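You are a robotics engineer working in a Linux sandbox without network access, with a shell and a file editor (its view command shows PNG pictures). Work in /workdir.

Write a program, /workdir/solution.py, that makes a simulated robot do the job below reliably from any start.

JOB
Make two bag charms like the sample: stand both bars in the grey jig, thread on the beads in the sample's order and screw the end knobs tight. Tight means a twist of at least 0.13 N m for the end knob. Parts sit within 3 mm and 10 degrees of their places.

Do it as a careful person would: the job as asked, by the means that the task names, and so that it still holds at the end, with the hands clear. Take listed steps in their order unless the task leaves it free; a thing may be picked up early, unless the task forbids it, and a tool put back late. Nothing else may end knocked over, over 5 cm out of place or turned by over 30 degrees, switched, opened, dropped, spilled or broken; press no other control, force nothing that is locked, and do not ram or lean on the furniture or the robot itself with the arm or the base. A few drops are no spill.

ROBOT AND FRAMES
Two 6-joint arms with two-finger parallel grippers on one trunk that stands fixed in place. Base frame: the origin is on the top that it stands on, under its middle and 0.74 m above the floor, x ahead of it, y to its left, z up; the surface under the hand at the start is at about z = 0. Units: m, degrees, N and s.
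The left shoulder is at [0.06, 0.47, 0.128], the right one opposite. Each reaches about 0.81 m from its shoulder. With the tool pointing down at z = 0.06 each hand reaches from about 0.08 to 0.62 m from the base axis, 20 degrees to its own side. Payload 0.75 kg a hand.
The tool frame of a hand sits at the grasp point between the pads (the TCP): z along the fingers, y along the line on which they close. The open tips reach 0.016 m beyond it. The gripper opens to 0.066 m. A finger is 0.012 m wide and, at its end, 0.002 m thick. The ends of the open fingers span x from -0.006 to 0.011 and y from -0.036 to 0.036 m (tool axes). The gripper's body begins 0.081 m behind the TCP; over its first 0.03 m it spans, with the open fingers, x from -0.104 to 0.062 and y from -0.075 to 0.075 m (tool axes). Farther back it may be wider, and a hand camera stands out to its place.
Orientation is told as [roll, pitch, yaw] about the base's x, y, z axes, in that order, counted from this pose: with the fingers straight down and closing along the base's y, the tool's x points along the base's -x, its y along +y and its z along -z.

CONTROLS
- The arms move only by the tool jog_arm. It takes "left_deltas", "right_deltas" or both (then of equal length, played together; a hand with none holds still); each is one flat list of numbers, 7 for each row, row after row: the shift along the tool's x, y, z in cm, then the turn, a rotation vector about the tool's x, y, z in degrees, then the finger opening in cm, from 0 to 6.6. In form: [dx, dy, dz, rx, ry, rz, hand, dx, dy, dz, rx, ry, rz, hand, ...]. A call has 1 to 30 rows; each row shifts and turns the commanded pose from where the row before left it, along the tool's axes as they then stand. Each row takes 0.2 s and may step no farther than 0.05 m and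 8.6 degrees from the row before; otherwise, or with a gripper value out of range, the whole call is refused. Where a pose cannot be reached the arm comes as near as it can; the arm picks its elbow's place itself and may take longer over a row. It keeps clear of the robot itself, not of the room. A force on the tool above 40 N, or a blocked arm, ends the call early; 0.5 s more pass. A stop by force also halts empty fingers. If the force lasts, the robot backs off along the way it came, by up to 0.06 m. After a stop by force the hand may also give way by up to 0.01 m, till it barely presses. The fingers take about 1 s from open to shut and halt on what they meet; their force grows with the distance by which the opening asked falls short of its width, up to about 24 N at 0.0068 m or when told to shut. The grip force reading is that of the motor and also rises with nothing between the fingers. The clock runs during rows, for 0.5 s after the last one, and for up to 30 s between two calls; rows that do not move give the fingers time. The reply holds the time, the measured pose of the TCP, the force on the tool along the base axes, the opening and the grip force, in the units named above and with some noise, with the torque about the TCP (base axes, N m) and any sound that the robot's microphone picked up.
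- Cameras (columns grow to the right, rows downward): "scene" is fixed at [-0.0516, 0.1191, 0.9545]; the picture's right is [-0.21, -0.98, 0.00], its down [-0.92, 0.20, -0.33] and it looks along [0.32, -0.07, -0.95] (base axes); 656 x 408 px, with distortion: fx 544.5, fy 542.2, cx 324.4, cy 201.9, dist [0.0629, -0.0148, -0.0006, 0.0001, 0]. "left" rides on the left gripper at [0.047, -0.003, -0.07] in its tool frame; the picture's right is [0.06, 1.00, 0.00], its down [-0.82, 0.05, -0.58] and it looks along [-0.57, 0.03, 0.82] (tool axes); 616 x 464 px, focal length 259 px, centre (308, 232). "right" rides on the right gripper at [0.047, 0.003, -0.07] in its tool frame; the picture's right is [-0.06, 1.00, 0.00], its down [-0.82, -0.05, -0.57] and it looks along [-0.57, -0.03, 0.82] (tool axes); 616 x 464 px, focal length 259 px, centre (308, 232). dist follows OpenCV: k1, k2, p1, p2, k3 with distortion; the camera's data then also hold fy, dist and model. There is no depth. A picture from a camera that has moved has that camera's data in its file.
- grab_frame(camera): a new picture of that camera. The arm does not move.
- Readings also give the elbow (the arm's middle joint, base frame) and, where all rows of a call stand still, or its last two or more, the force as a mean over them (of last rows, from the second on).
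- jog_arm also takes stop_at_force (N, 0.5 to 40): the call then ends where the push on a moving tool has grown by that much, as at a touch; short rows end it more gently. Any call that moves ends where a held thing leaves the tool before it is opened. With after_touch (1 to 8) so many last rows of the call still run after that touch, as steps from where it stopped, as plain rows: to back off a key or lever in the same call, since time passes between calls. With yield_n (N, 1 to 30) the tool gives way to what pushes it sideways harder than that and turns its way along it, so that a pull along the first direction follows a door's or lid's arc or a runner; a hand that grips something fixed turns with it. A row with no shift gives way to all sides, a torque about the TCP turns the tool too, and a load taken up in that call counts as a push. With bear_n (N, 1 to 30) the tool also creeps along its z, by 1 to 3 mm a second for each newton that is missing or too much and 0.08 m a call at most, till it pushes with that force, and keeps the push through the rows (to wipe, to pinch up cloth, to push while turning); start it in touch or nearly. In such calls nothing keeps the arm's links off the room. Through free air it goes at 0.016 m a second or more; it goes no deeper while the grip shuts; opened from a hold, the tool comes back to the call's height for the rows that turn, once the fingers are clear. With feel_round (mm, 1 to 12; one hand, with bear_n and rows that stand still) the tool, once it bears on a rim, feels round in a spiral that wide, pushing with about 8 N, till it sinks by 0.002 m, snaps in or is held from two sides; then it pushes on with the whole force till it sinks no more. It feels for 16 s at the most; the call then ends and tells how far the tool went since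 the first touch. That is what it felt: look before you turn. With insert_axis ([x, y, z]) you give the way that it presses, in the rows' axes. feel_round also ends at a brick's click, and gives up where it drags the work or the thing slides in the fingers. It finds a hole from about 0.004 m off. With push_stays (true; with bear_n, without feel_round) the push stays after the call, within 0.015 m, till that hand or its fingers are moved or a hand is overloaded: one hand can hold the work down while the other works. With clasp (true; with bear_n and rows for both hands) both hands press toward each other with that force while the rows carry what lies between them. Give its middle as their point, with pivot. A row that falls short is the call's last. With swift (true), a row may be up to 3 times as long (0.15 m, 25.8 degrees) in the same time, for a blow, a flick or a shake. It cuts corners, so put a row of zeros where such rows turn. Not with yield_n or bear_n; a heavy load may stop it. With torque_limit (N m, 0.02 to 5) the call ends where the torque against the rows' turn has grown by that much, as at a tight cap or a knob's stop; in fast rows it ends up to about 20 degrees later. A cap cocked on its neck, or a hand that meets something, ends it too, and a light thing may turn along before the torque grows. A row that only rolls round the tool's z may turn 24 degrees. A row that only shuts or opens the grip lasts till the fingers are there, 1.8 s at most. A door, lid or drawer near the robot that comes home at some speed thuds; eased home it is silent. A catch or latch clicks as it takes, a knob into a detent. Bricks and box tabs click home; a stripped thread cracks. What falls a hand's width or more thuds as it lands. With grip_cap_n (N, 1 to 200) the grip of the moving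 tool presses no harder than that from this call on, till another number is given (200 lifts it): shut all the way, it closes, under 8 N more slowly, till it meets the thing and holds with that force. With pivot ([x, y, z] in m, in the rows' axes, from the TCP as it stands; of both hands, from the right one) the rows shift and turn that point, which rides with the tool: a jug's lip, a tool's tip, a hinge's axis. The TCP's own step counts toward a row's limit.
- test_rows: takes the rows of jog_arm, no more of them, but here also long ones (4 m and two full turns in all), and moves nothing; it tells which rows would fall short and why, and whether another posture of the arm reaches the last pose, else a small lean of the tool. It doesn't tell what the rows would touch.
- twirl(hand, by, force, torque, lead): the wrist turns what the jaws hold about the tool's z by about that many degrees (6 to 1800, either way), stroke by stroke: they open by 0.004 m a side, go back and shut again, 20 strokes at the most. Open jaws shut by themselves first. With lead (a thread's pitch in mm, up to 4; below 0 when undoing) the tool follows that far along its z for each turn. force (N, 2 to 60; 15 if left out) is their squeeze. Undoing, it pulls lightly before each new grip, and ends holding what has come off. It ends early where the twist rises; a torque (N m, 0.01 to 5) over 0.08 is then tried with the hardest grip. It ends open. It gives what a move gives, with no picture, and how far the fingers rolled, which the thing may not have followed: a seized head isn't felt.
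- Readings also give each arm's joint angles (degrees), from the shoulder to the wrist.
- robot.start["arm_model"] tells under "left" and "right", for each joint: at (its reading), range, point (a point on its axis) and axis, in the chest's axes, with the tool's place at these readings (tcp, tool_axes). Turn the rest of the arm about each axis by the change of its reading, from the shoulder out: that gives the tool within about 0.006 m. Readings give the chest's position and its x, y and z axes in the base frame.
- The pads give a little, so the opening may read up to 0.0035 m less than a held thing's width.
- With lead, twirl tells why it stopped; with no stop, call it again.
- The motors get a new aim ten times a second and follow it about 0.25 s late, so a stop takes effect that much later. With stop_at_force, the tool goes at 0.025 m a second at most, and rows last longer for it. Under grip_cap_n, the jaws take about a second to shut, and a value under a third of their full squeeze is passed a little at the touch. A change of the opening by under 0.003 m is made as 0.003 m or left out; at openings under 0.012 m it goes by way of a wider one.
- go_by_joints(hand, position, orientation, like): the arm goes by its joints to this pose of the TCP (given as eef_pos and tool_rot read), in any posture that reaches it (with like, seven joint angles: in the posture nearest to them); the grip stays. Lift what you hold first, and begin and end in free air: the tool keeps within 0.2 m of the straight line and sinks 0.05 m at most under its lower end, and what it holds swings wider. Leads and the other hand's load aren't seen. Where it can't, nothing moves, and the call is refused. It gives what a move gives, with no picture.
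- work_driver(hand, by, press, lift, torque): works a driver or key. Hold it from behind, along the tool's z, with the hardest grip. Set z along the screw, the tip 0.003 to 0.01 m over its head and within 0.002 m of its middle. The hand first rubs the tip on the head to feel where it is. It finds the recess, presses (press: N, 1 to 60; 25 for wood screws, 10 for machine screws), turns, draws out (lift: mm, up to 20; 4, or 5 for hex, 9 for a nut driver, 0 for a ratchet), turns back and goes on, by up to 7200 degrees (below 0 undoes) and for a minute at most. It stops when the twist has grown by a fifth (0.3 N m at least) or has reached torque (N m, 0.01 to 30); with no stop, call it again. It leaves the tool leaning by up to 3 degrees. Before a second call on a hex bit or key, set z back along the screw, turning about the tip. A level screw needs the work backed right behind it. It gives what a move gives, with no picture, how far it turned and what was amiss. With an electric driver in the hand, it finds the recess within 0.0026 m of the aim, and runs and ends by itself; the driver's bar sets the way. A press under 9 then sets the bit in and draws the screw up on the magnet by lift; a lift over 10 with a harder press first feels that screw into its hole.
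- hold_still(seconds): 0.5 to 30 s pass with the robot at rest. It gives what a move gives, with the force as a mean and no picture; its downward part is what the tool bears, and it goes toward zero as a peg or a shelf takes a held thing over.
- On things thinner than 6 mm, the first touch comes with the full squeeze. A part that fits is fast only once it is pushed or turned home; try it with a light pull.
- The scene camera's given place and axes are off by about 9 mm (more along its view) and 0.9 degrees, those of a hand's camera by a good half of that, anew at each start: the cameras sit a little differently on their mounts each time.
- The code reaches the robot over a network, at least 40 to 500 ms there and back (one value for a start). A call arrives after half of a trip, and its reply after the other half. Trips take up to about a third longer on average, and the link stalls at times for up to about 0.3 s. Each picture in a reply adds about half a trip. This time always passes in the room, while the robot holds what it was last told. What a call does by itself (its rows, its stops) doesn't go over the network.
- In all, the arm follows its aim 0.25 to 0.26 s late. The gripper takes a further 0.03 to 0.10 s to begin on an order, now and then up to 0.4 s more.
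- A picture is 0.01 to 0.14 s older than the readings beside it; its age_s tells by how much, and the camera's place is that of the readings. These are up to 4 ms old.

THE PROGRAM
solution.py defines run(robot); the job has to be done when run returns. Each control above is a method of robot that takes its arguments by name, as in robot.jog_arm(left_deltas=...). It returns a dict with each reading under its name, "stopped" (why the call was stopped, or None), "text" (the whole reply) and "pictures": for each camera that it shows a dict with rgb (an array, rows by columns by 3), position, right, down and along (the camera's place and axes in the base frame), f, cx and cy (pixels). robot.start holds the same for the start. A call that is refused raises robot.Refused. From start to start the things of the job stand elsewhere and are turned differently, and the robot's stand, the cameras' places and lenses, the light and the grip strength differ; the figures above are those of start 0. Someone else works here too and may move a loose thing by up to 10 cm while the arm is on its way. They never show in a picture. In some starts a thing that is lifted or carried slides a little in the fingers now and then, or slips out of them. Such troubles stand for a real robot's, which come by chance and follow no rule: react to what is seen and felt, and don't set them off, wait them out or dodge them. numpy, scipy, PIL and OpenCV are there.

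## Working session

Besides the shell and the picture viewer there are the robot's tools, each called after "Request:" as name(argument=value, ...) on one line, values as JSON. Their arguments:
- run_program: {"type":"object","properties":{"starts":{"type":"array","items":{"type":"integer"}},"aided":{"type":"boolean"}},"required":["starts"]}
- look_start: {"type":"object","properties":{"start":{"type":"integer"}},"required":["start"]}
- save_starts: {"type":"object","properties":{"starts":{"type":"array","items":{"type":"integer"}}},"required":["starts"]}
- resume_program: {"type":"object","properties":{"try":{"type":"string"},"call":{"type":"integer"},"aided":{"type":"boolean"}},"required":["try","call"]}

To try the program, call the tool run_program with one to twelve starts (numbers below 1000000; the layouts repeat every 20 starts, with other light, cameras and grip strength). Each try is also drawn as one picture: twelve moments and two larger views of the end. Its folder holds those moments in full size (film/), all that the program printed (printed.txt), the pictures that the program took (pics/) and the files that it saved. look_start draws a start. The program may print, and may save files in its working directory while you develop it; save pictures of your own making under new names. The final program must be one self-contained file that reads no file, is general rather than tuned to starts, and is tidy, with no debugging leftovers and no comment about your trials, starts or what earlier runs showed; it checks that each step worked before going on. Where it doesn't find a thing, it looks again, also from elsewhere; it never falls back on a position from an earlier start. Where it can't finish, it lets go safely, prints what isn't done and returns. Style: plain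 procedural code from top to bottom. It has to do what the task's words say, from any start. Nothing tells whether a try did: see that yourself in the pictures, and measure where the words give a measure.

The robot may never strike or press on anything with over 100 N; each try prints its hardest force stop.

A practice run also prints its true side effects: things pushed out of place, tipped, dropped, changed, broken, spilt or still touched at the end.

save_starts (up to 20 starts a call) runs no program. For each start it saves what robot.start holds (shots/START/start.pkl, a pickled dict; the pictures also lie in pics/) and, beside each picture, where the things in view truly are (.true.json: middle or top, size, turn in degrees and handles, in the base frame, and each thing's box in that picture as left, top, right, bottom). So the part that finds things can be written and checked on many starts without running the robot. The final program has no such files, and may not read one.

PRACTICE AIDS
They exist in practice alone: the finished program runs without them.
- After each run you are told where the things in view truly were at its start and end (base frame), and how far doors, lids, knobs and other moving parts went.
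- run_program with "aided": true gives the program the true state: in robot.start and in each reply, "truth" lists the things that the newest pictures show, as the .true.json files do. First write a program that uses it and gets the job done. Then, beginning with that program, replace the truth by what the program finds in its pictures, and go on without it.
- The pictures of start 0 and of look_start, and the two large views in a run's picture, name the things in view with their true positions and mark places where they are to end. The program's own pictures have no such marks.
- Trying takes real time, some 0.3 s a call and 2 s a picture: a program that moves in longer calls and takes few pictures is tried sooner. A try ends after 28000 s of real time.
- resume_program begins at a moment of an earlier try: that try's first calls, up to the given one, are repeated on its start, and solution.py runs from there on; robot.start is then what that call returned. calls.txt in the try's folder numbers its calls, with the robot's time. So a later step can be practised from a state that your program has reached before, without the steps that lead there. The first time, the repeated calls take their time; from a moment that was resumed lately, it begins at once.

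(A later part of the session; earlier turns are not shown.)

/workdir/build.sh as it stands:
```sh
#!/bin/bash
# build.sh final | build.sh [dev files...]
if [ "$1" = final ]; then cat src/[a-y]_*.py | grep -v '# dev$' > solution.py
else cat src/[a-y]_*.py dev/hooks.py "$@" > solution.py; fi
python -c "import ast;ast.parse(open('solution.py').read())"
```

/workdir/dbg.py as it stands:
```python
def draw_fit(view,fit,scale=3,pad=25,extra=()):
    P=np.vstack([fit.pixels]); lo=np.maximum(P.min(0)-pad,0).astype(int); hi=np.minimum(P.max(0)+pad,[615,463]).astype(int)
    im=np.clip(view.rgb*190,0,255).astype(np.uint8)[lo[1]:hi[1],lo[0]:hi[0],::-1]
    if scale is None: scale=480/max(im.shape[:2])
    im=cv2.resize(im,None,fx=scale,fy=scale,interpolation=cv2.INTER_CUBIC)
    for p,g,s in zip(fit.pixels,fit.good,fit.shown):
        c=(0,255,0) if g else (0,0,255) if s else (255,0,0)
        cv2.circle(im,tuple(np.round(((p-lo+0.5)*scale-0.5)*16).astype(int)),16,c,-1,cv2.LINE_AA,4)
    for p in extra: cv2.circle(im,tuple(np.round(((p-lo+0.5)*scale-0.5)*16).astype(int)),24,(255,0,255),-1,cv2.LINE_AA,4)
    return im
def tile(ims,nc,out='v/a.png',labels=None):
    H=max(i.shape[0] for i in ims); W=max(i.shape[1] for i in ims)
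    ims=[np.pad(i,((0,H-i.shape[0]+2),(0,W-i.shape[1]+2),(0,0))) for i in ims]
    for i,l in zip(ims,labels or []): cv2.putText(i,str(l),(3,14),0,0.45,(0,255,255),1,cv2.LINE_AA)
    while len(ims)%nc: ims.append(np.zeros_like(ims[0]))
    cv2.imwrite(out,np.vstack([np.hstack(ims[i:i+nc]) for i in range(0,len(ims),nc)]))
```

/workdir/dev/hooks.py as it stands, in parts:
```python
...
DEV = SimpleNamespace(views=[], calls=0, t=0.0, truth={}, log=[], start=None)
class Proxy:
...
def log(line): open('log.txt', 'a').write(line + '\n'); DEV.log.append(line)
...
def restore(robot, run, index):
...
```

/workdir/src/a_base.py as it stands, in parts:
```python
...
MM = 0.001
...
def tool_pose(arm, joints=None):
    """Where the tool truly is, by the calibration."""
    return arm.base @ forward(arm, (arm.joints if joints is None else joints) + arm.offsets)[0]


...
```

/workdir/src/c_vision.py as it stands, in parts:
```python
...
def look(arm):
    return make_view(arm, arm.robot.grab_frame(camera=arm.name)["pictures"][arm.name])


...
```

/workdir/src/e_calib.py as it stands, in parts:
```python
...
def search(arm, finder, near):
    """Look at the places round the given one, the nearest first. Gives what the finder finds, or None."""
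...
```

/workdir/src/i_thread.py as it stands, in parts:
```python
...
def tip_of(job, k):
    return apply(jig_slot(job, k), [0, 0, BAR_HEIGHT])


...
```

```bash
cd /workdir; awk '/THREADED teal/{c++} c>=1' runs/073_start98/log.txt | sed -n '1,34p' | cut -c1-170
```

```text
[149 262s v45] THREADED teal 1.00
[149 262s v45]   chose cost 1.45 room 12 {'yaw': -122, 'lean': 12}
[149 262s v45]   chose cost 1.42 room 12 {'yaw': -107, 'lean': 12}
[151 267s v46]    white fit 0.91 c1.00 s0.91 [ 0.13 -0.01 -1.21] 
[151 267s v46]       dz 0.0 size dz -1.2
[153 269s v47]    white fit 1.00 c1.00 s0.87 [-0.03 -0.45 -1.65] 
[153 269s v47]       dz -1.4 size dz -1.7
[153 269s v47]  grasp miss out/side/up [-0.66  0.64 17.28] rot [-0.2 -0.  -0.3] Fz 4.1 w 26.3
[156 272s v48]    white fit 1.00 c1.00 s0.88 [ 0.03 -0.32 -0.37] 
[156 272s v48]       dz -1.4 size dz -1.8
[156 272s v48]  grasp miss out/side/up [ 0.47 -0.78 -0.19] rot [ 0.  -0.2  0.2] Fz 4.2 w 26.3
[159 276s v49]   held 0.96 c1.00 s0.78 w 15.5 [ 1.9  0.  14.5] [0.07 0.08 0.07] fit [ 0.5   0.11 -0.41  0.54] 
[163 282s v50]   jig 0.89 n62 [ 0.62  0.28  1.26 -0.01  0.02  0.  ]
[163 282s v50]   held 0.95 c1.00 s0.77 w 15.5 [ 1.82  0.08 14.45] [-0.05 -0.04 -0.05] fit [ 0.55 -0.   -0.73  0.73] 
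[163 282s v50]   tip 0.80 [0.2 0.8 0. ]
[163 282s v50]   AIM [0.00057, -0.00488, 0.03471] yaw -67
[164 284s v50]  at 19.0 miss out/side/up [-0.64 -0.89 -3.11] rot [-0.   0.3  0.4] Fz 2.3 w 15.5
[165 286s v50]  at 12.0 miss out/side/up [-0.1  -0.27  1.47] rot [ 0.2  0.  -0.2] Fz 2.7 w 15.5
[166 287s v50]  at 8.0 miss out/side/up [-0.16  0.91  0.59] rot [-0.2 -0.1 -0.1] Fz 3.2 w 15.5
[167 288s v50]  at 5.0 miss out/side/up [-0.06 -1.23  0.16] rot [ 0.4 -0.2  0.3] Fz 3.5 w 15.5
[168 289s v50]  at 2.5 miss out/side/up [-0.28  1.72 -0.51] rot [-0.4  0.3 -0.2] Fz 0.1 w 15.5
[169 290s v50]  at 0.0 miss out/side/up [ 0.86 -0.12  2.53] rot [ 0.1 -0.2 -0.2] Fz 0.3 w 15.5
[170 292s v50]  at -2.5 miss out/side/up [ 0.83 -0.62  1.28] rot [ 0.1 -0.6  0. ] Fz 2.4 w 15.5
[171 293s v50]  at -5.0 miss out/side/up [-1.98 -0.29  1.96] rot [0.  0.4 0.1] Fz 1.0 w 15.5
[172 294s v50]  at -8.0 miss out/side/up [2.68 0.62 5.09] rot [-0.2 -0.8  0.1] Fz 4.3 w 15.5
[173 296s v50]  at -12.0 miss out/side/up [ 2.65 -0.83  4.01] rot [ 0.2 -0.9 -0.2] Fz 11.3 w 15.5
[179 302s v51]   jig 0.76 n56 [-0.2  -0.23 -0.87  0.01 -0.    0.12]
[179 302s v51] THREADED white 0.00
[179 302s v51] STANDING? [0.87] True
[179 302s v51] TROUBLE thread_bead a white bead has not got onto its bar [281.57 -44.09 150.04]
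[181 305s v51]   chose cost 1.45 room 12 {'yaw': -122, 'lean': 12}
[183 309s v52]    white fit 0.89 c1.00 s0.91 [-0.11  0.21 -1.54] 
[183 309s v52]       dz 0.0 size dz -1.5
[185 312s v53]    white fit 1.00 c1.00 s0.87 [-0.44 -0.23 -1.7 ] 
```

```bash
cd /workdir && cat src/h_pick.py
```

```text
# ---------------------------------------------------------------- taking a bead or a knob

def grasp_of(thing, yaw, lean):
    """The tool's pose at which the pads hold the thing by its middle, with their lowest corner off the floor."""
    over = min(KINDS[thing.kind][1] / 2 - 2.6 * MM, 5 * MM)
    slope, side = np.tan(max(abs(lean), 1e-6)), np.copysign(1, lean)
    inside = (min(over / slope, PAD_WIDTH / np.cos(lean) - over * slope) - over * slope) / 2
    corner = thing.pose[:3, 3] - rotation(UP * yaw) @ [side * inside, 0, over]
    return pose(corner, tool_axes(yaw, lean)) @ pose([-side * PAD_WIDTH / 2, 0, -FINGERTIP])


def opening_for(kind):
    return 2 * KINDS[kind][0] + 12 * MM


def grasp_plan(arm, thing, leans):
    """The best way for this arm to take the thing with one of these leans, or None."""
    options = []
    for lean, cost in leans.items():
        for yaw, off in yaws_from(arm, thing.pose[:3, 3]):
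            grasp = grasp_of(thing, yaw, lean)
            options.append(SimpleNamespace(cost=cost + 0.3 * off, poses=[grasp, shifted(grasp, UP * 0.04)],
                                           arm=arm, thing=thing, yaw=yaw, lean=lean))
    return choose(arm, options, opening_for(thing.kind), id(thing))


def measure_thing(view, thing, reach, sights):
    """Measure a thing that lies within this reach of where it was seen, and tell whether it does.

    Its height comes from where this line of sight crosses the earlier ones.
    """
    spread = np.r_[3 * MM, 3 * MM, 2 * MM, [0.01 * DEG] * 3]
    fit = fit_round(view, thing.kind, thing.pose, grid(np.eye(3)[0], reach, np.eye(3)[1], reach), spread)
    say('  ', thing.kind, 'fit %.2f c%.2f s%.2f' % (fit.score, fit.colour, fit.strength), (fit.pose[:3, 3] - thing.pose[:3, 3]) / MM, truth_of(view, thing))  # dev
    if fit.score < 0.3 or fit.colour < 0.4 or fit.strength < 0.42:
        return False
    eye = view.camera[:3, 3]
    line = unit(fit.pose[:3, 3] - eye)
    sights.append((np.eye(3) - np.outer(line, line), eye))
    weights = sights[:1] + [(across / len(sights[1:]), start) for across, start in sights[1:]]
    weights.append((np.diag([0, 0, 0.02]), UP * thing.height))
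    crossing = np.linalg.solve(sum(across for across, _ in weights), sum(across @ start for across, start in weights))
    height = np.clip(crossing[2], thing.height - 7 * MM, thing.height + 7 * MM)
    thing.pose = pose(eye + line * (height - eye[2]) / line[2], thing.pose[:3, :3])
    say('      dz %.1f size dz %.1f' % ((height - thing.height) / MM, (fit.pose[2, 3] - thing.height) / MM))  # dev
    return True


def pick_up(job, plan):
    """Take a bead or a knob as planned. Gives its pose in the tool's frame, or None if it is not there."""
    arm, thing, sights = plan.arm, plan.thing, []

    def over_thing(rise):
        return shifted(grasp_of(thing, plan.yaw, plan.lean), UP * rise)

    arm.grip = opening_for(thing.kind)
    shifts = np.array([[38, 0, 50], [45, 0, 85], [0, 45, 50], [0, -45, 50], [20, 0, 45], [0, 0, 45]]) * MM
    first = choose(arm, [SimpleNamespace(cost=cost, poses=[over_thing(0) @ pose(-shift)])
                         for cost, shift in enumerate(shifts)], arm.grip)
    travel(arm, over_thing(40 * MM) if first is None else first.poses[0])
    if not measure_thing(look(arm), thing, 12 * MM, sights):
        return None
    move(arm, over_thing(32 * MM), over_thing(16 * MM))
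    for tolerance in np.array([0, 1.7, 2, 2.5, 3]) * MM:
        view = look(arm)
        if not measure_thing(view, thing, 5 * MM, sights):
            break
        rep(arm, over_thing(0), ' grasp')  # dev
        if np.abs(miss_of(arm, over_thing(0))).max() < tolerance:
            return close_on(job, arm, view, plan)
        step_through(arm, over_thing, [0] if tolerance else [5 * MM, 0])
    lift(arm, 40 * MM)
    return None


def close_on(job, arm, view, plan):
    """Grip the thing between the open fingers and lift it. Gives its pose in the tool's frame."""
    held = inverse(view.tool) @ pose(plan.thing.pose[:3, 3], rotation(UP * plan.yaw))
    held[1, 3] = 0
    set_grip(arm, 0)
    arm.holding, arm.source = plan.thing.kind, view.tool
    forget(job, plan.thing)
    lift(arm, 35 * MM)
    return measure_held(look(arm), held)


def measure_held(view, held):
    """The pose of the held bead or knob in the tool's frame, as the picture shows it.

    The picture tells the line of sight to the thing well and its distance badly. So the thing is put on that
    line, at the nearest point; if that is far off, at the point that a slide up or down would lead to.
    """
    kind, guess = view.arm.holding, view.tool @ held
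    shifts = grid(UP, 9 * MM, view.tool[:3, 1], 1.5 * MM, 0.3 * MM)
    fit = fit_round(view, kind, guess, shifts, np.r_[2 * MM, 1 * MM, 2 * MM, np.array([0.01, 3, 0.01]) * DEG])
    if fit.score < 0.4:
        say('  held ?? %.2f' % fit.score)  # dev
        return held
    sight, change = unit(fit.pose[:3, 3] - view.camera[:3, 3]), fit.pose[:3, 3] - guess[:3, 3]
    slid = abs(np.cross(change, sight) @ view.tool[:3, 1]) > 1.6 * MM
    weighted = sight * [1, 1, 0.06 if slid else 1]
    change = change - sight * (change @ weighted) / (sight @ weighted)
    say('  held%s %.2f c%.2f s%.2f w %.1f' % (' SLID' * int(slid), fit.score, fit.colour, fit.strength, view.grip / MM), held[:3, 3] / MM, guess[:3, :3].T @ change / MM, 'fit', difference(view.tool @ held, fit.pose)[[0, 1, 2, 4]] * [1000, 1000, 1000, 57.3], truth_in_hand(view, kind))  # dev
    return pose(apply(inverse(view.tool), guess[:3, 3] + change), held[:3, :3])


def fetch(job, k, kind):
    """Take a thing of this kind with an arm that can bring it to this bar. Gives its pose in the tool's frame."""
    arms = [job.right, job.left] if kind == "knob" else [job.left, job.right]
    near = np.array([0.28, arms[0].side * 0.2, 0])

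    def best_plan():
        things = [thing for thing in job.loose if thing.kind == kind]
        for arm in arms if things else []:
            leans = leans_at_bar(job, arm, k, kind)
            plan = cheapest(grasp_plan(arm, thing, leans) for thing in things)
            if plan is not None:
                return plan
        return None

    def plan_after(view):
        note_things(job, view)
        return best_plan()

    plan = best_plan()
    for _ in range(6):
        for arm in arms:
            if plan is None:
                bring_out(job, arm)
                arm.grip = OPEN
                plan = search(arm, plan_after, near)
        if plan is None:
            raise Trouble(f"no {name_of(kind)} is to be seen within reach")
        bring_out(job, plan.arm)
        held = pick_up(job, plan)
        if held is not None:
            return held
        say('NOT PICKED', kind)  # dev
        forget(job, plan.thing)
        near, plan = plan.thing.pose[:3, 3], None
    raise Trouble(f"a {name_of(kind)} cannot be picked up")
```

```bash
cd /workdir && python off.py 073_start98 2 1 50 51 && sed -n '/^def search/,/^def [a-z_]*(.*):$/p;/^def note_things/,/^def forget/p' src/f_room.py | head -90
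```

```text
def note_things(job, view):
    """Replace what is known of the beads and knobs in this picture's field by what it shows."""
    eye = view.camera[:3, 3]
    taken = obstacles(job.room, "jig", "sample stand", *map(id, job.loose))

    def plainly_seen(thing):
        place = thing.pose[:3, 3]
        pixel = project(view, place)
        beside = np.linalg.norm(np.cross(taken - eye, unit(place - eye)), axis=1)
        return (in_picture(view, pixel, 15) and sample(view.free, pixel + circle(eye, 10.0, 0)[0][:, :2]).min() > 0
                and unit(place - eye)[2] < -0.7 and beside[taken[:, 2] > 0.015].min() > 9 * MM)

    seen = [thing for thing in things_in(view) if abs(thing.pose[1, 3]) < WORK_HALF_WIDTH and plainly_seen(thing)]
    job.loose = seen + [thing for thing in job.loose if not plainly_seen(thing)
                        and all(np.linalg.norm(thing.pose[:3, 3] - new.pose[:3, 3]) > 15 * MM for new in seen)]
    update_room(job)


def forget(job, thing):
```

View /workdir/v/a.png

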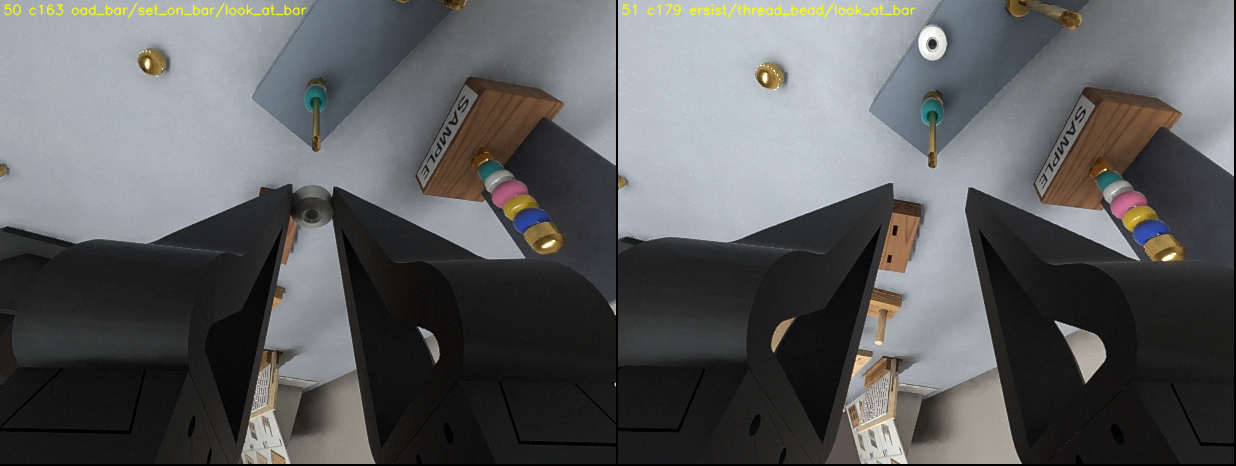

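```bash
cd /workdir && cat > dev/e30.py <<'E'
def run(robot):
    robot = Proxy(robot)
    job = restore(robot, '073_start98', 50); arm = job.working; arm.lead = np.zeros(6)
    view = look(arm)
    print(tool_pose(arm)[:3, 3] / MM, [(t['name'], t['centre'], t['tilt']) for t in DEV.reply['truth'] if np.linalg.norm((t['centre'] - tool_pose(arm)[:3, 3])[:2]) < 0.03])
    print(tip_of(job, 0) / MM, tip_of(job, 1) / MM)
E
./build.sh dev/e30.py && echo ok; sed -n '/^def things_in/,/^def [a-su-z]/p' src/*.py | head -60; sed -n '/^def search/,$p' src/f_room.py | head -50
```

```text
ok
def things_in(view):
    """The beads and knobs that the picture shows, each with its kind and its pose."""
    ground = cv2.resize(cv2.medianBlur(np.uint8(np.clip(view.grey[::4, ::4], 0, 1) * 255), 25), view.grey.shape[::-1])
    bright = (view.grey > ground / 255 * 1.6) & (view.grey > 0.45)
    found = []
    for patch in round_patches(view, coloured(view.rgb) | bright):
        tinted = patch.colours[coloured(patch.colours)]
        kind = kind_of(np.median(tinted, axis=0)) if len(tinted) > 0.2 * len(patch.colours) else "white"
        on_tray = patch.around.mean() < 0.58
        if kind in ("yellow", "knob"):
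            kind = "yellow" if hue_of(np.median(tinted, axis=0)) > (40 if on_tray else 45) else "knob"
        if not coloured(patch.around) and (on_tray or kind != "white"):
            floor = TRAY_FLOOR if on_tray and kind != "knob" else 0.0
            height = floor + KINDS[kind][1] / 2
            found.append(SimpleNamespace(kind=kind, height=height, pose=pose(on_level(view, patch.pixel, height))))
    return found


def profile_of(kind):
```

Request:
resume_program(try="073_start98", call=173, aided=true)

```text
start 98: the program ran to its end; ended at 297 s after 1 calls; force stops 0; side effects: bc white1 is still touched; bc white1 does not stay where it was left; picture: runs/074_start98/film.png
truly, at the start (base frame, m): beading jig middle [0.291, -0.018, 0.012], turned -105.0 degrees; charm bar middle [0.308, -0.186, 0.055], turned -78.0 degrees; teal bead middle [0.27, 0.211, 0.011], turned 67.0 degrees; white bead middle [0.237, 0.131, 0.009], turned 67.0 degrees; pink bead middle [0.185, 0.246, 0.012], turned 67.0 degrees; yellow bead middle [0.152, 0.167, 0.009], turned 67.0 degrees; blue bead middle [0.169, 0.206, 0.011], turned 67.0 degrees; charm bar middle [0.319, -0.235, 0.055], turned -78.0 degrees; teal bead middle [0.244, 0.268, 0.011], turned 67.0 degrees; white bead middle [0.211, 0.189, 0.009], turned 67.0 degrees; pink bead middle [0.194, 0.149, 0.012], turned 67.0 degrees; yellow bead middle [0.202, 0.286, 0.009], turned 67.0 degrees; blue bead middle [0.253, 0.171, 0.011], turned 67.0 degrees; end knob middle [0.173, -0.094, 0.008], turned -87.0 degrees; end knob middle [0.036, -0.264, 0.008], turned -16.0 degrees; sample charm middle [0.424, -0.033, 0.075], turned -72.0 degrees
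truly, at the end (base frame, m): beading jig middle [0.291, -0.018, 0.012], turned -105.0 degrees; charm bar middle [0.3, 0.016, 0.057], turned -104.0 degrees; teal bead middle [0.27, 0.21, 0.011], turned 67.0 degrees; white bead middle [0.237, 0.131, 0.009], turned 67.0 degrees; pink bead middle [0.185, 0.246, 0.012], turned 67.0 degrees; yellow bead middle [0.152, 0.166, 0.009], turned 67.0 degrees; blue bead middle [0.168, 0.206, 0.011], turned 67.0 degrees; charm bar middle [0.283, -0.055, 0.057], turned -105.0 degrees; teal bead middle [0.283, -0.054, 0.04], turned 55.0 degrees; white bead middle [0.281, -0.053, 0.106], turned 101.0 degrees; pink bead middle [0.194, 0.149, 0.012], turned 67.0 degrees; yellow bead middle [0.201, 0.285, 0.009], turned 67.0 degrees; blue bead middle [0.253, 0.171, 0.011], turned 67.0 degrees; end knob middle [0.173, -0.094, 0.008], turned -87.0 degrees; end knob middle [0.036, -0.264, 0.008], turned -16.0 degrees; sample charm middle [0.424, -0.033, 0.075], turned -72.0 degrees
[281.45 -46.01 118.72] [('beading jig', [0.291, -0.018, 0.012], 0), ('charm bar', [0.283, -0.055, 0.057], 4), ('teal bead', [0.283, -0.054, 0.04], 4), ('white bead', [0.281, -0.053, 0.106], 55)]
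[281.6  -45.61 106.  ] [298.78  22.24 106.  ]
```

```bash
cd /workdir; grep -n "^def " src/f_room.py src/d_things.py | cut -c1-110; sed -n '/^def search/,/^$/p' src/*.py | head -30; sed -n '/^def round_patches/,/^def things_in/p' src/d_things.py; sed -n '/^def update_room/,/^def note_things/p' src/f_room.py
```

```text
src/f_room.py:5:def update_room(job):
src/f_room.py:24:def holder_slot(job, k):
src/f_room.py:28:def jig_slot(job, k):
src/f_room.py:32:def open_slots(job):
src/f_room.py:36:def other_woodwork(views, known):
src/f_room.py:55:def note_things(job, view):
src/f_room.py:73:def forget(job, thing):
src/f_room.py:78:def read_sample(job):
src/f_room.py:105:def survey(job):
src/f_room.py:133:def jig_in_place(job, view):
src/f_room.py:147:def facing_like(frame, earlier):
src/f_room.py:152:def find_jig_again(job, arm):
src/d_things.py:5:def warm_mask(view):
src/d_things.py:9:def block_guesses(view, mask, size):
src/d_things.py:23:def fit_jig(view, guess, spread, reaches, slots=SLOT_PLACES):
src/d_things.py:30:def find_jig(view, spread, slots=SLOT_PLACES):
src/d_things.py:41:def fit_block(view, size, guess, spread, reaches):
src/d_things.py:47:def wooden_blocks(view, size):
src/d_things.py:55:def find_holder(view):
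src/d_things.py:60:def refit_holder(view, holder):
src/d_things.py:69:def find_sample(view):
src/d_things.py:84:def bar_shows(view, slot, lowest):
src/d_things.py:93:def collar_shows(view, slot):
src/d_things.py:100:def goldness(view):
src/d_things.py:105:def tip_outline(eye):
src/d_things.py:115:def measure_tip(view, tip):
src/d_things.py:129:def hue_of(colours):
src/d_things.py:134:def coloured(colours):
src/d_things.py:138:def looks_like(colours, kind, tolerance=14):
src/d_things.py:144:def kind_of(colour):
src/d_things.py:150:def read_stack(view, foot, count):
src/d_things.py:161:def side_share(view, foot, kind):
src/d_things.py:172:def round_patches(view, mask):
src/d_things.py:192:def things_in(view):
src/d_things.py:210:def profile_of(kind):
src/d_things.py:223:def outline_of(kind):
src/d_things.py:234:def fit_round(view, kind, guess, shifts, spread):
src/d_things.py:246:def grid(first, first_reach, second, second_reach, step=0.6 * MM):
def search(arm, finder, near):
    """Look at the places round the given one, the nearest first. Gives what the finder finds, or None."""
    places = [np.array([x, y]) for x in (0.12, 0.26, 0.4) for y in arm.side * np.array([-0.05, 0.1, 0.26])]
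    for place in [near[:2]] + sorted(places, key=lambda place: np.linalg.norm(place - near[:2])):
        found = finder(look_from_above(arm, place))
        if found is not None:
            return found
    return None

def round_patches(view, mask):
    """The roundish patches of a mask that are about as large as a bead or a knob."""
    found = []
    for contour in cv2.findContours(mask.astype(np.uint8), cv2.RETR_EXTERNAL, cv2.CHAIN_APPROX_NONE)[0]:
        hull = cv2.convexHull(contour)
        moments = cv2.moments(hull)
        if moments["m00"] < 25 or cv2.contourArea(contour) < 0.6 * moments["m00"]:
            continue
        pixel = np.array([moments["m10"], moments["m01"]]) / moments["m00"]
        distance = np.linalg.norm(on_level(view, pixel, 10 * MM) - view.camera[:3, 3])
        radii = np.linalg.norm(sight_lines(view, hull[:, 0]) - sight_lines(view, pixel), axis=1) * distance
        whole = np.all(in_picture(view, hull[:, 0], 1)) and sample(view.free, hull[:, 0]).min() > 0
        if whole and distance < 0.5 and 5.5 * MM < radii.max() < 13.5 * MM and radii.min() > 0.45 * radii.max():
            inside = np.argwhere(cv2.fillConvexPoly(np.zeros(mask.shape, np.uint8), hull, 1))
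            around = sample(view.rgb, pixel + (hull[:, 0] - pixel) * 1.6)
            found.append(SimpleNamespace(pixel=pixel, colours=view.rgb[inside[:, 0], inside[:, 1]],
                                         around=np.median(around, axis=0)))
    return found


def things_in(view):
def update_room(job):
    """Put everything that the hands must keep clear of into the room."""
    room = job.room
    room.clear()
    room["fixed"] = job.fixed
    room["sample stand"] = np.vstack([block_points(job.sample, SAMPLE_SIZE),
                                      block_points(job.sample, PLATE_SIZE, (PLATE_PLACE, 0))])
    room["sample"] = post_points(apply(job.sample, SAMPLE_STACK), 10 * MM, 0.13)
    room["jig"] = block_points(job.jig, JIG_SIZE)
    room["holder"] = block_points(job.holder, HOLDER_SIZE)
    for k in range(2):
        if job.in_holder[k]:
            room["waiting", k] = post_points(holder_slot(job, k)[:3, 3], 2 * MM, HOLDER_SIZE[2] + BAR_HEIGHT)
        if job.charms[k].standing:
            room["charm", k] = post_points(jig_slot(job, k)[:3, 3], 9 * MM, JIG_SIZE[2] + BAR_HEIGHT + 7 * MM)
    for thing in job.loose:
        room[id(thing)] = post_points(thing.pose[:3, 3], 8 * MM, thing.pose[2, 3] + 7 * MM)


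def holder_slot(job, k):
    return job.holder @ pose([HOLDER_PLACES[k], 0, 0])


def jig_slot(job, k):
    return job.jig @ pose([SLOT_PLACES[k], 0, 0])


def open_slots(job):
    return [place for place, charm in zip(SLOT_PLACES, job.charms) if not charm.standing]


def other_woodwork(views, known):
    """Points in the air that lie on wood in every picture that shows them, apart from the known things."""
    spans = np.arange(-0.05, 0.62, 0.012), np.arange(-0.56, 0.1, 0.012), np.arange(0.03, 0.175, 0.02)
    points = np.stack(np.meshgrid(*spans), axis=-1).reshape(-1, 3)
    wooden, bare = np.zeros(len(points)), np.zeros(len(points))
    for view in views:
        pixels = project(view, points)
        sight = unit(points - view.camera[:3, 3])
        shown = in_picture(view, pixels) & (sight[:, 2] < -0.45) & (sight @ view.camera[:3, 2] > 0)
        columns, rows = np.round(pixels[shown]).astype(int).T
        wood = cv2.dilate(np.uint8(view.warmth > 0.12), np.ones((5, 5), np.uint8))[rows, columns]
        wooden[shown] += view.free[rows, columns] * wood
        bare[shown] += view.free[rows, columns] * (1 - wood)
    solid = ((wooden >= 2) & (bare <= 0.2 * wooden)).reshape(len(spans[1]), len(spans[0]), -1)
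    pieces = ndimage.label(np.logical_and.accumulate(solid, axis=2), np.ones((3, 3, 3)))[0].ravel()
    points = points[(pieces > 0) & (np.bincount(pieces)[pieces] > 8)]
    return points[np.linalg.norm(points[:, None, :2] - np.array(known)[:, :2], axis=2).min(axis=1) > 0.085]


def note_things(job, view):
```

```bash
cd /workdir && cat > depths.py <<'E'
import glob,re,collections
rows=[]
for d in sorted(glob.glob('runs/*')):
    n=int(d[5:8])
    if n not in (39,49,54,55,56,57,73,75,76,77,78): continue
    try: L=open(d+'/log.txt').read().split('\n')
    except Exception: continue
    seq=[]
    for l in L:
        m=re.search(r' at (\S+) miss out/side/up \[([^\]]*)\].*Fz (\S+) w (\S+)',l)
        if m: seq.append((float(m[1]),*map(float,m[2].split()),float(m[3]))); continue
        if 'AIM' in l: seq=[]
        m=re.search(r'(THREADED|MISSED) (\w+) ?(\S*)',l)
        if m and seq and m[2]!='knob':
            r=seq[-1]; rows.append((d[5:],m[1],m[2],m[3],-r[0]-r[3],r[4],r[0],max(abs(x[1]) for x in seq if x[0]<3), max(abs(x[2]) for x in seq if x[0]<3))); seq=[]
print(len(rows),collections.Counter((r[1],r[6]) for r in rows))
for r in rows:
    if r[1]=='MISSED' or r[4]<13 or r[3] and float(r[3])<0.5: print(r[0],r[1][:4],r[2],r[3],'depth %.1f F %.1f at %.0f out %.1f side %.1f'%r[4:])
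E
python depths.py | cut -c1-220 | head -50
```

```text
634 Counter({('THREADED', -19.0): 609, ('MISSED', -12.0): 8, ('MISSED', -5.0): 8, ('THREADED', -12.0): 4, ('MISSED', -19.0): 2, ('MISSED', -2.5): 2, ('MISSED', 0.0): 1})
039_start41 MISS white  depth 5.5 F -4.0 at -12 out 1.9 side 1.0
049_start52 MISS white  depth 0.7 F 9.9 at -5 out 1.4 side 0.8
055_start47 MISS blue  depth 7.0 F 11.1 at -12 out 0.4 side 1.4
055_start47 MISS blue  depth 7.5 F 18.0 at -19 out 4.8 side 1.8
055_start47 MISS blue  depth 7.2 F 12.1 at -12 out 1.8 side 0.5
055_start47 MISS blue  depth 7.3 F 11.9 at -12 out 2.5 side 0.8
055_start47 MISS blue  depth 7.2 F 11.7 at -12 out 3.0 side 2.5
055_start47 MISS blue  depth -1.3 F 13.8 at -2 out 2.4 side 0.7
055_start47 MISS blue  depth 7.8 F 18.4 at -19 out 5.1 side 1.0
055_start47 MISS blue  depth -0.2 F 12.6 at -2 out 2.3 side 1.6
055_start47 MISS blue  depth 7.1 F 9.5 at -12 out 1.3 side 0.4
055_start56 MISS blue  depth -0.7 F 11.6 at -5 out 2.3 side 0.7
055_start60 MISS pink  depth -0.4 F 10.0 at -5 out 2.6 side 2.3
055_start60 MISS pink  depth -0.6 F 10.4 at -5 out 2.2 side 1.9
056_start58 MISS white  depth 5.1 F 5.0 at -12 out 1.9 side 0.6
056_start62 MISS blue  depth -0.4 F 9.3 at -5 out 2.3 side 1.8
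056_start64 THRE teal 0.00 depth 16.1 F 4.4 at -19 out 1.0 side 0.7
056_start69 MISS teal  depth 5.2 F 2.1 at -12 out 1.1 side 0.8
057_start72 THRE pink 1.00 depth 11.1 F 7.2 at -12 out 1.7 side 1.1
057_start75 THRE pink 1.00 depth 12.0 F 4.8 at -19 out 0.6 side 2.0
057_start75 MISS teal  depth 0.9 F 12.8 at -5 out 3.0 side 0.4
057_start78 MISS yellow  depth 1.1 F 12.5 at -5 out 2.1 side 1.6
057_start79 MISS teal  depth -0.2 F 8.4 at 0 out 0.8 side 0.0
057_start79 MISS blue  depth 1.2 F 15.6 at -5 out 2.2 side 2.0
073_start98 THRE white 0.00 depth 8.0 F 11.3 at -12 out 2.7 side 1.7
```

```bash
cd /workdir && cat build.sh && wc -l src/* && cat src/i_thread.py
```

```text
#!/bin/bash
# build.sh final | build.sh [dev files...]
if [ "$1" = final ]; then cat src/[a-y]_*.py | grep -v '# dev$' > solution.py
else cat src/[a-y]_*.py dev/hooks.py "$@" > solution.py; fi
python -c "import ast;ast.parse(open('solution.py').read())"
  239 src/a_base.py
  101 src/b_motion.py
  133 src/b_motion2.py
  190 src/c_vision.py
  249 src/d_things.py
  122 src/e_calib.py
  156 src/f_room.py
  152 src/g_bars.py
  143 src/h_pick.py
  233 src/i_thread.py
   94 src/j_job.py
 1812 total


# ---------------------------------------------------------------- threading

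def tip_of(job, k):
    return apply(jig_slot(job, k), [0, 0, BAR_HEIGHT])


def over_tip(tip, kind, held, yaw, rise):
    """The tool's pose at which the held thing is upright, with its underside so far above the bar's tip."""
    return pose(tip + UP * (KINDS[kind][1] / 2 + rise), rotation(UP * yaw)) @ inverse(held)


def plain_grip(lean=0.0):
    return pose([0, 0, 11 * MM], tool_axes(0, lean).T)


def threading_plan(job, arm, k, kind, held, spare=8 * MM):
    """The best heading for the hand at the bar, or None."""
    tip = tip_of(job, k)
    options = [SimpleNamespace(cost=0.3 * off, yaw=yaw,
                               poses=[over_tip(tip, kind, held, yaw, rise) for rise in (32 * MM, -24 * MM)])
               for yaw, off in yaws_from(arm, tip)]
    return choose(arm, options, 30 * MM, ("charm", k), "jig", spare=spare)


def leans_at_bar(job, arm, k, kind):
    """The leans of the hand at which it can bring a thing to this bar, each with its cost."""
    plans = {lean: threading_plan(job, arm, k, kind, plain_grip(lean)) for lean in LEANS}
    return {lean: plan.cost + 5 * abs(lean) for lean, plan in plans.items() if plan is not None}


def look_at_bar(job, arm, k, kind, held, rise):
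    """Hover over the bar and measure the jig from there. Gives the picture and the hand's heading."""
    for _ in range(3):
        plan = threading_plan(job, arm, k, kind, held) or threading_plan(job, arm, k, kind, held, 3 * MM)
        if plan is None:
            raise Trouble("a bar is out of reach")
        hover = over_tip(tip_of(job, k) + rotation(UP * plan.yaw) @ [2 * MM, 0, 0], kind, held, plan.yaw, rise)
        travel(arm, hover, 5 * MM)
        settle(arm, hover, 2 * MM, 2)
        view = look(arm)
        if jig_in_place(job, view):
            return view, plan.yaw
        find_jig_again(job, arm)
    raise Trouble("the jig cannot be measured")


def slide_on(arm, goal, deepest):
    """Lower the held thing in short steps until something bears it. Gives its depth under the bar's tip."""
    free, width = 3.5, arm.width
    for rise in np.array([19, 12, 8, 5, 2.5, 0, -2.5, -5, -8, -12, -19]) * MM:
        if rise < -deepest or miss_of(arm, goal(rise))[2] < 1.5 * MM:
            continue
        move(arm, goal(rise))
        rep(arm, goal(rise), ' at %.1f' % (rise / MM))  # dev
        if rise > 6 * MM:
            free = max(free, arm.force[2])
        elif arm.force[2] > free + 3.5 or arm.width < width - 0.6 * MM or miss_of(arm, goal(rise))[2] > 6.5 * MM:
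            break
    return -miss_of(arm, goal(0))[2]


def set_on_bar(job, arm, k, held):
    """Lower the held thing over the bar's tip, let go of it and lift the hand."""
    kind = arm.holding
    deepest, enough = (9 * MM, 3.2 * MM) if kind == "knob" else (20 * MM, 6 * MM)
    for ahead, aside in np.array([[0, 0], [0, 0], [1.5, 0], [-1.5, 0], [0, 0], [0, 1.3], [0, -1.3], [3, 0], [-3, 0]]):
        view, yaw = look_at_bar(job, arm, k, kind, held, 30 * MM)
        held = measure_held(view, held)
        tip = measure_tip(view, tip_of(job, k))
        say('  AIM', np.round(apply(view.tool, held[:3, 3]) - tip, 5).tolist(), 'yaw %.0f' % (yaw / DEG))  # dev
        aim = tip + rotation(UP * yaw) @ [ahead * MM, aside * MM, 0]
        if slide_on(arm, lambda rise: over_tip(aim, kind, held, yaw, rise), deepest) > enough:
            relax(arm)
            set_grip(arm, opening_for(kind))
            lift(arm, deepest + 25 * MM)
            return
        say('MISSED', kind)  # dev
        lift(arm, 15 * MM)
    raise Trouble(f"a {name_of(kind)} does not go onto its bar")


def load_bar(job, k, kind):
    """Bring a part to the bar, unless one was let go there and has not been looked at yet."""
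    charm = job.charms[k]
    if charm.last_grip is None:
        held = fetch(job, k, kind)
        try:
            set_on_bar(job, job.working, k, held)
        except Dropped:
            say('DROPPED', kind, tool_pose(job.working)[:3, 3] / MM)  # dev
            clear_hand(job.working)
        charm.last_grip = held


def stack_top(job, k, count):
    """The point on which the next bead lies, after so many have been threaded."""
    return apply(jig_slot(job, k), UP * (COLLAR_HEIGHT + sum(KINDS[bead][1] for bead in job.charms[k].beads[:count])))


def check_standing(job, k, view):
    """Give up unless the picture shows the bar or one of its coloured beads in place."""
    charm = job.charms[k]
    shares = [side_share(view, stack_top(job, k, n), kind) for n, kind in enumerate(charm.beads) if kind != "white"]
    say('STANDING?', np.round(shares, 2), bar_shows(view, jig_slot(job, k), 50 * MM))  # dev
    if max(shares, default=0) < 0.3 and not bar_shows(view, jig_slot(job, k), 50 * MM):
        charm.standing = False
        raise Hopeless("a bar no longer stands in the jig")


def thread_bead(job, k, kind):
    load_bar(job, k, kind)
    charm = job.charms[k]
    view, _ = look_at_bar(job, job.working, k, kind, charm.last_grip, 26 * MM)
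    charm.last_grip = None
    foot = stack_top(job, k, len(charm.beads))
    say('THREADED', kind, '%.2f' % side_share(view, foot, kind))  # dev
    if side_share(view, foot, kind) < 0.45:
        check_standing(job, k, view)
        raise Trouble(f"a {kind} bead has not got onto its bar")
    charm.beads.append(kind)


# ---------------------------------------------------------------- screwing

def knob_depth(charm):
    """How far the knob's underside is below the bar's tip."""
    return THREAD_START + min(charm.turned / (2 * np.pi), THREAD_TURNS) * THREAD_PITCH


def knob_on_bar(job, arm, k):
    """Look for a knob on this bar. Gives the place of the tip inside it, or None."""
    arm.grip = opening_for("knob")
    view, _ = look_at_bar(job, arm, k, "knob", plain_grip(), 26 * MM)
    rise = UP * (KINDS["knob"][1] / 2 - knob_depth(job.charms[k]))
    fit = fit_round(view, "knob", pose(tip_of(job, k) + rise), grid(np.eye(3)[0], 6 * MM, np.eye(3)[1], 6 * MM),
                    np.r_[3 * MM, 3 * MM, 0.3 * MM, [0.01 * DEG] * 3])
    say('KNOB on bar %.2f c%.2f s%.2f' % (fit.score, fit.colour, fit.strength), (fit.pose[:3, 3] - rise - tip_of(job, k)) / MM)  # dev
    if fit.score > 0.3 and fit.colour > 0.7:
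        return fit.pose[:3, 3] - rise
    check_standing(job, k, view)
    return None


def roll(arm, angle, row=20 * DEG, lead=0.0, **options):
    count = int(np.ceil(abs(angle) / row - 0.01)) or 1
    step = np.array([0, 0, lead / (2 * np.pi), 0, 0, 1]) * angle / count
    reply = send_rows(arm, [step] * count, **options)
    if reply["stopped"]:
        arm.lead = np.zeros(6)
    return reply


def wrist_angle(arm):
    """The angle of the last joint, counted in the sense in which a knob is screwed on."""
    return -arm.side * arm.joints[5]


def around_knob(arm, tip, rise):
    """The upright pose round the knob, with the hand's heading as it is."""
    return over_tip(tip, "knob", plain_grip(), heading(tool_pose(arm)[:3, 1]) - np.pi / 2, rise)


def stroke(arm, charm, tip, middle, angle, row, **options):
    """Take the knob anew, press it down a little and turn it, with the wrist passing this middle angle halfway.

    Gives the twist at the end, and whether the stroke was cut short.
    """
    roll(arm, middle - angle / 2 - wrist_angle(arm))
    goal = around_knob(arm, tip, -knob_depth(charm))
    settle(arm, goal, 1.3 * MM, 8)
    rep(arm, goal, ' regrip')  # dev
    set_grip(arm, 0)
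    if arm.width < LEAST_ON_A_BEAD:
        raise Trouble("the fingers have not closed on the knob")
    move(arm, shifted(tool_pose(arm), -UP * 2 * MM))
    start = wrist_angle(arm)
    reply = roll(arm, angle, row, THREAD_PITCH, **options)
    charm.turned += wrist_angle(arm) - start
    twist = reply[arm.name + "_torque"][2] if arm.width > LEAST_ON_A_BEAD else 0.0
    say('   stroke %.1f of %.0f' % ((wrist_angle(arm) - start) / DEG, angle / DEG), 'Tz', twist, 'w %.1f' % (arm.width / MM), 'STOP' * bool(reply['stopped']), knob_truth(arm))  # dev
    relax(arm)
    set_grip(arm, SCREWING_OPENING)
    return twist, bool(reply["stopped"])


def tighten(arm, charm, tip):
    """Turn the knob on in short strokes. Tells whether it ends tight.

    Quick strokes, which twist hardest, take turns with slow ones, which give the beads time to settle.
    A pad that slips pushes the knob aside, so each stroke grips it from another side, which centres it again.
    """
    twists = []
    for count in range(31):
        middle = wrap(count * 144 * DEG) / 2
        if count % 2:
            stroke(arm, charm, tip, middle, 28 * DEG, DEG)
            continue
        twists.append(stroke(arm, charm, tip, middle, 23 * DEG, 23 * DEG)[0])
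        if len(twists) >= 3 and max(twists[-3:]) < SNUG:
            break
        if len(twists) >= 7 and np.mean(twists[-4:]) >= SNUG and twists[-1] >= TIGHT:
            say('TIGHTENED turned %.0f' % (charm.turned / DEG), [round(t * 100) for t in twists])  # dev
            return True
    say('TIGHTENED not, turned %.0f' % (charm.turned / DEG), [round(t * 100) for t in twists])  # dev
    return False


def screw_down(arm, charm, tip):
    """Spin the knob down in long strokes until it resists, and tighten it."""
    step_through(arm, lambda rise: around_knob(arm, tip, rise - knob_depth(charm)), (12 * MM, 0))
    for _ in range(18):
        twist, cut_short = stroke(arm, charm, tip, 0, 220 * DEG, 15 * DEG, torque_limit=SNUG)
        if (cut_short or twist >= SNUG) and tighten(arm, charm, tip):
            return
    raise Trouble("a knob does not get tight")


def screw_knob(job, k):
    load_bar(job, k, "knob")
    charm = job.charms[k]
    upright = threading_plan(job, job.right, k, "knob", plain_grip())
    arm = bring_out(job, job.left if upright is None else job.right)
    tip = knob_on_bar(job, arm, k)
    if tip is None:
        charm.last_grip, charm.turned = None, 0.0
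        raise Trouble("a knob has not stayed on its bar")
    screw_down(arm, charm, tip)
    lift(arm, 35 * MM)
    if knob_on_bar(job, arm, k) is None:
        raise Trouble("a knob is not to be seen on its bar")
    charm.tight = True
```

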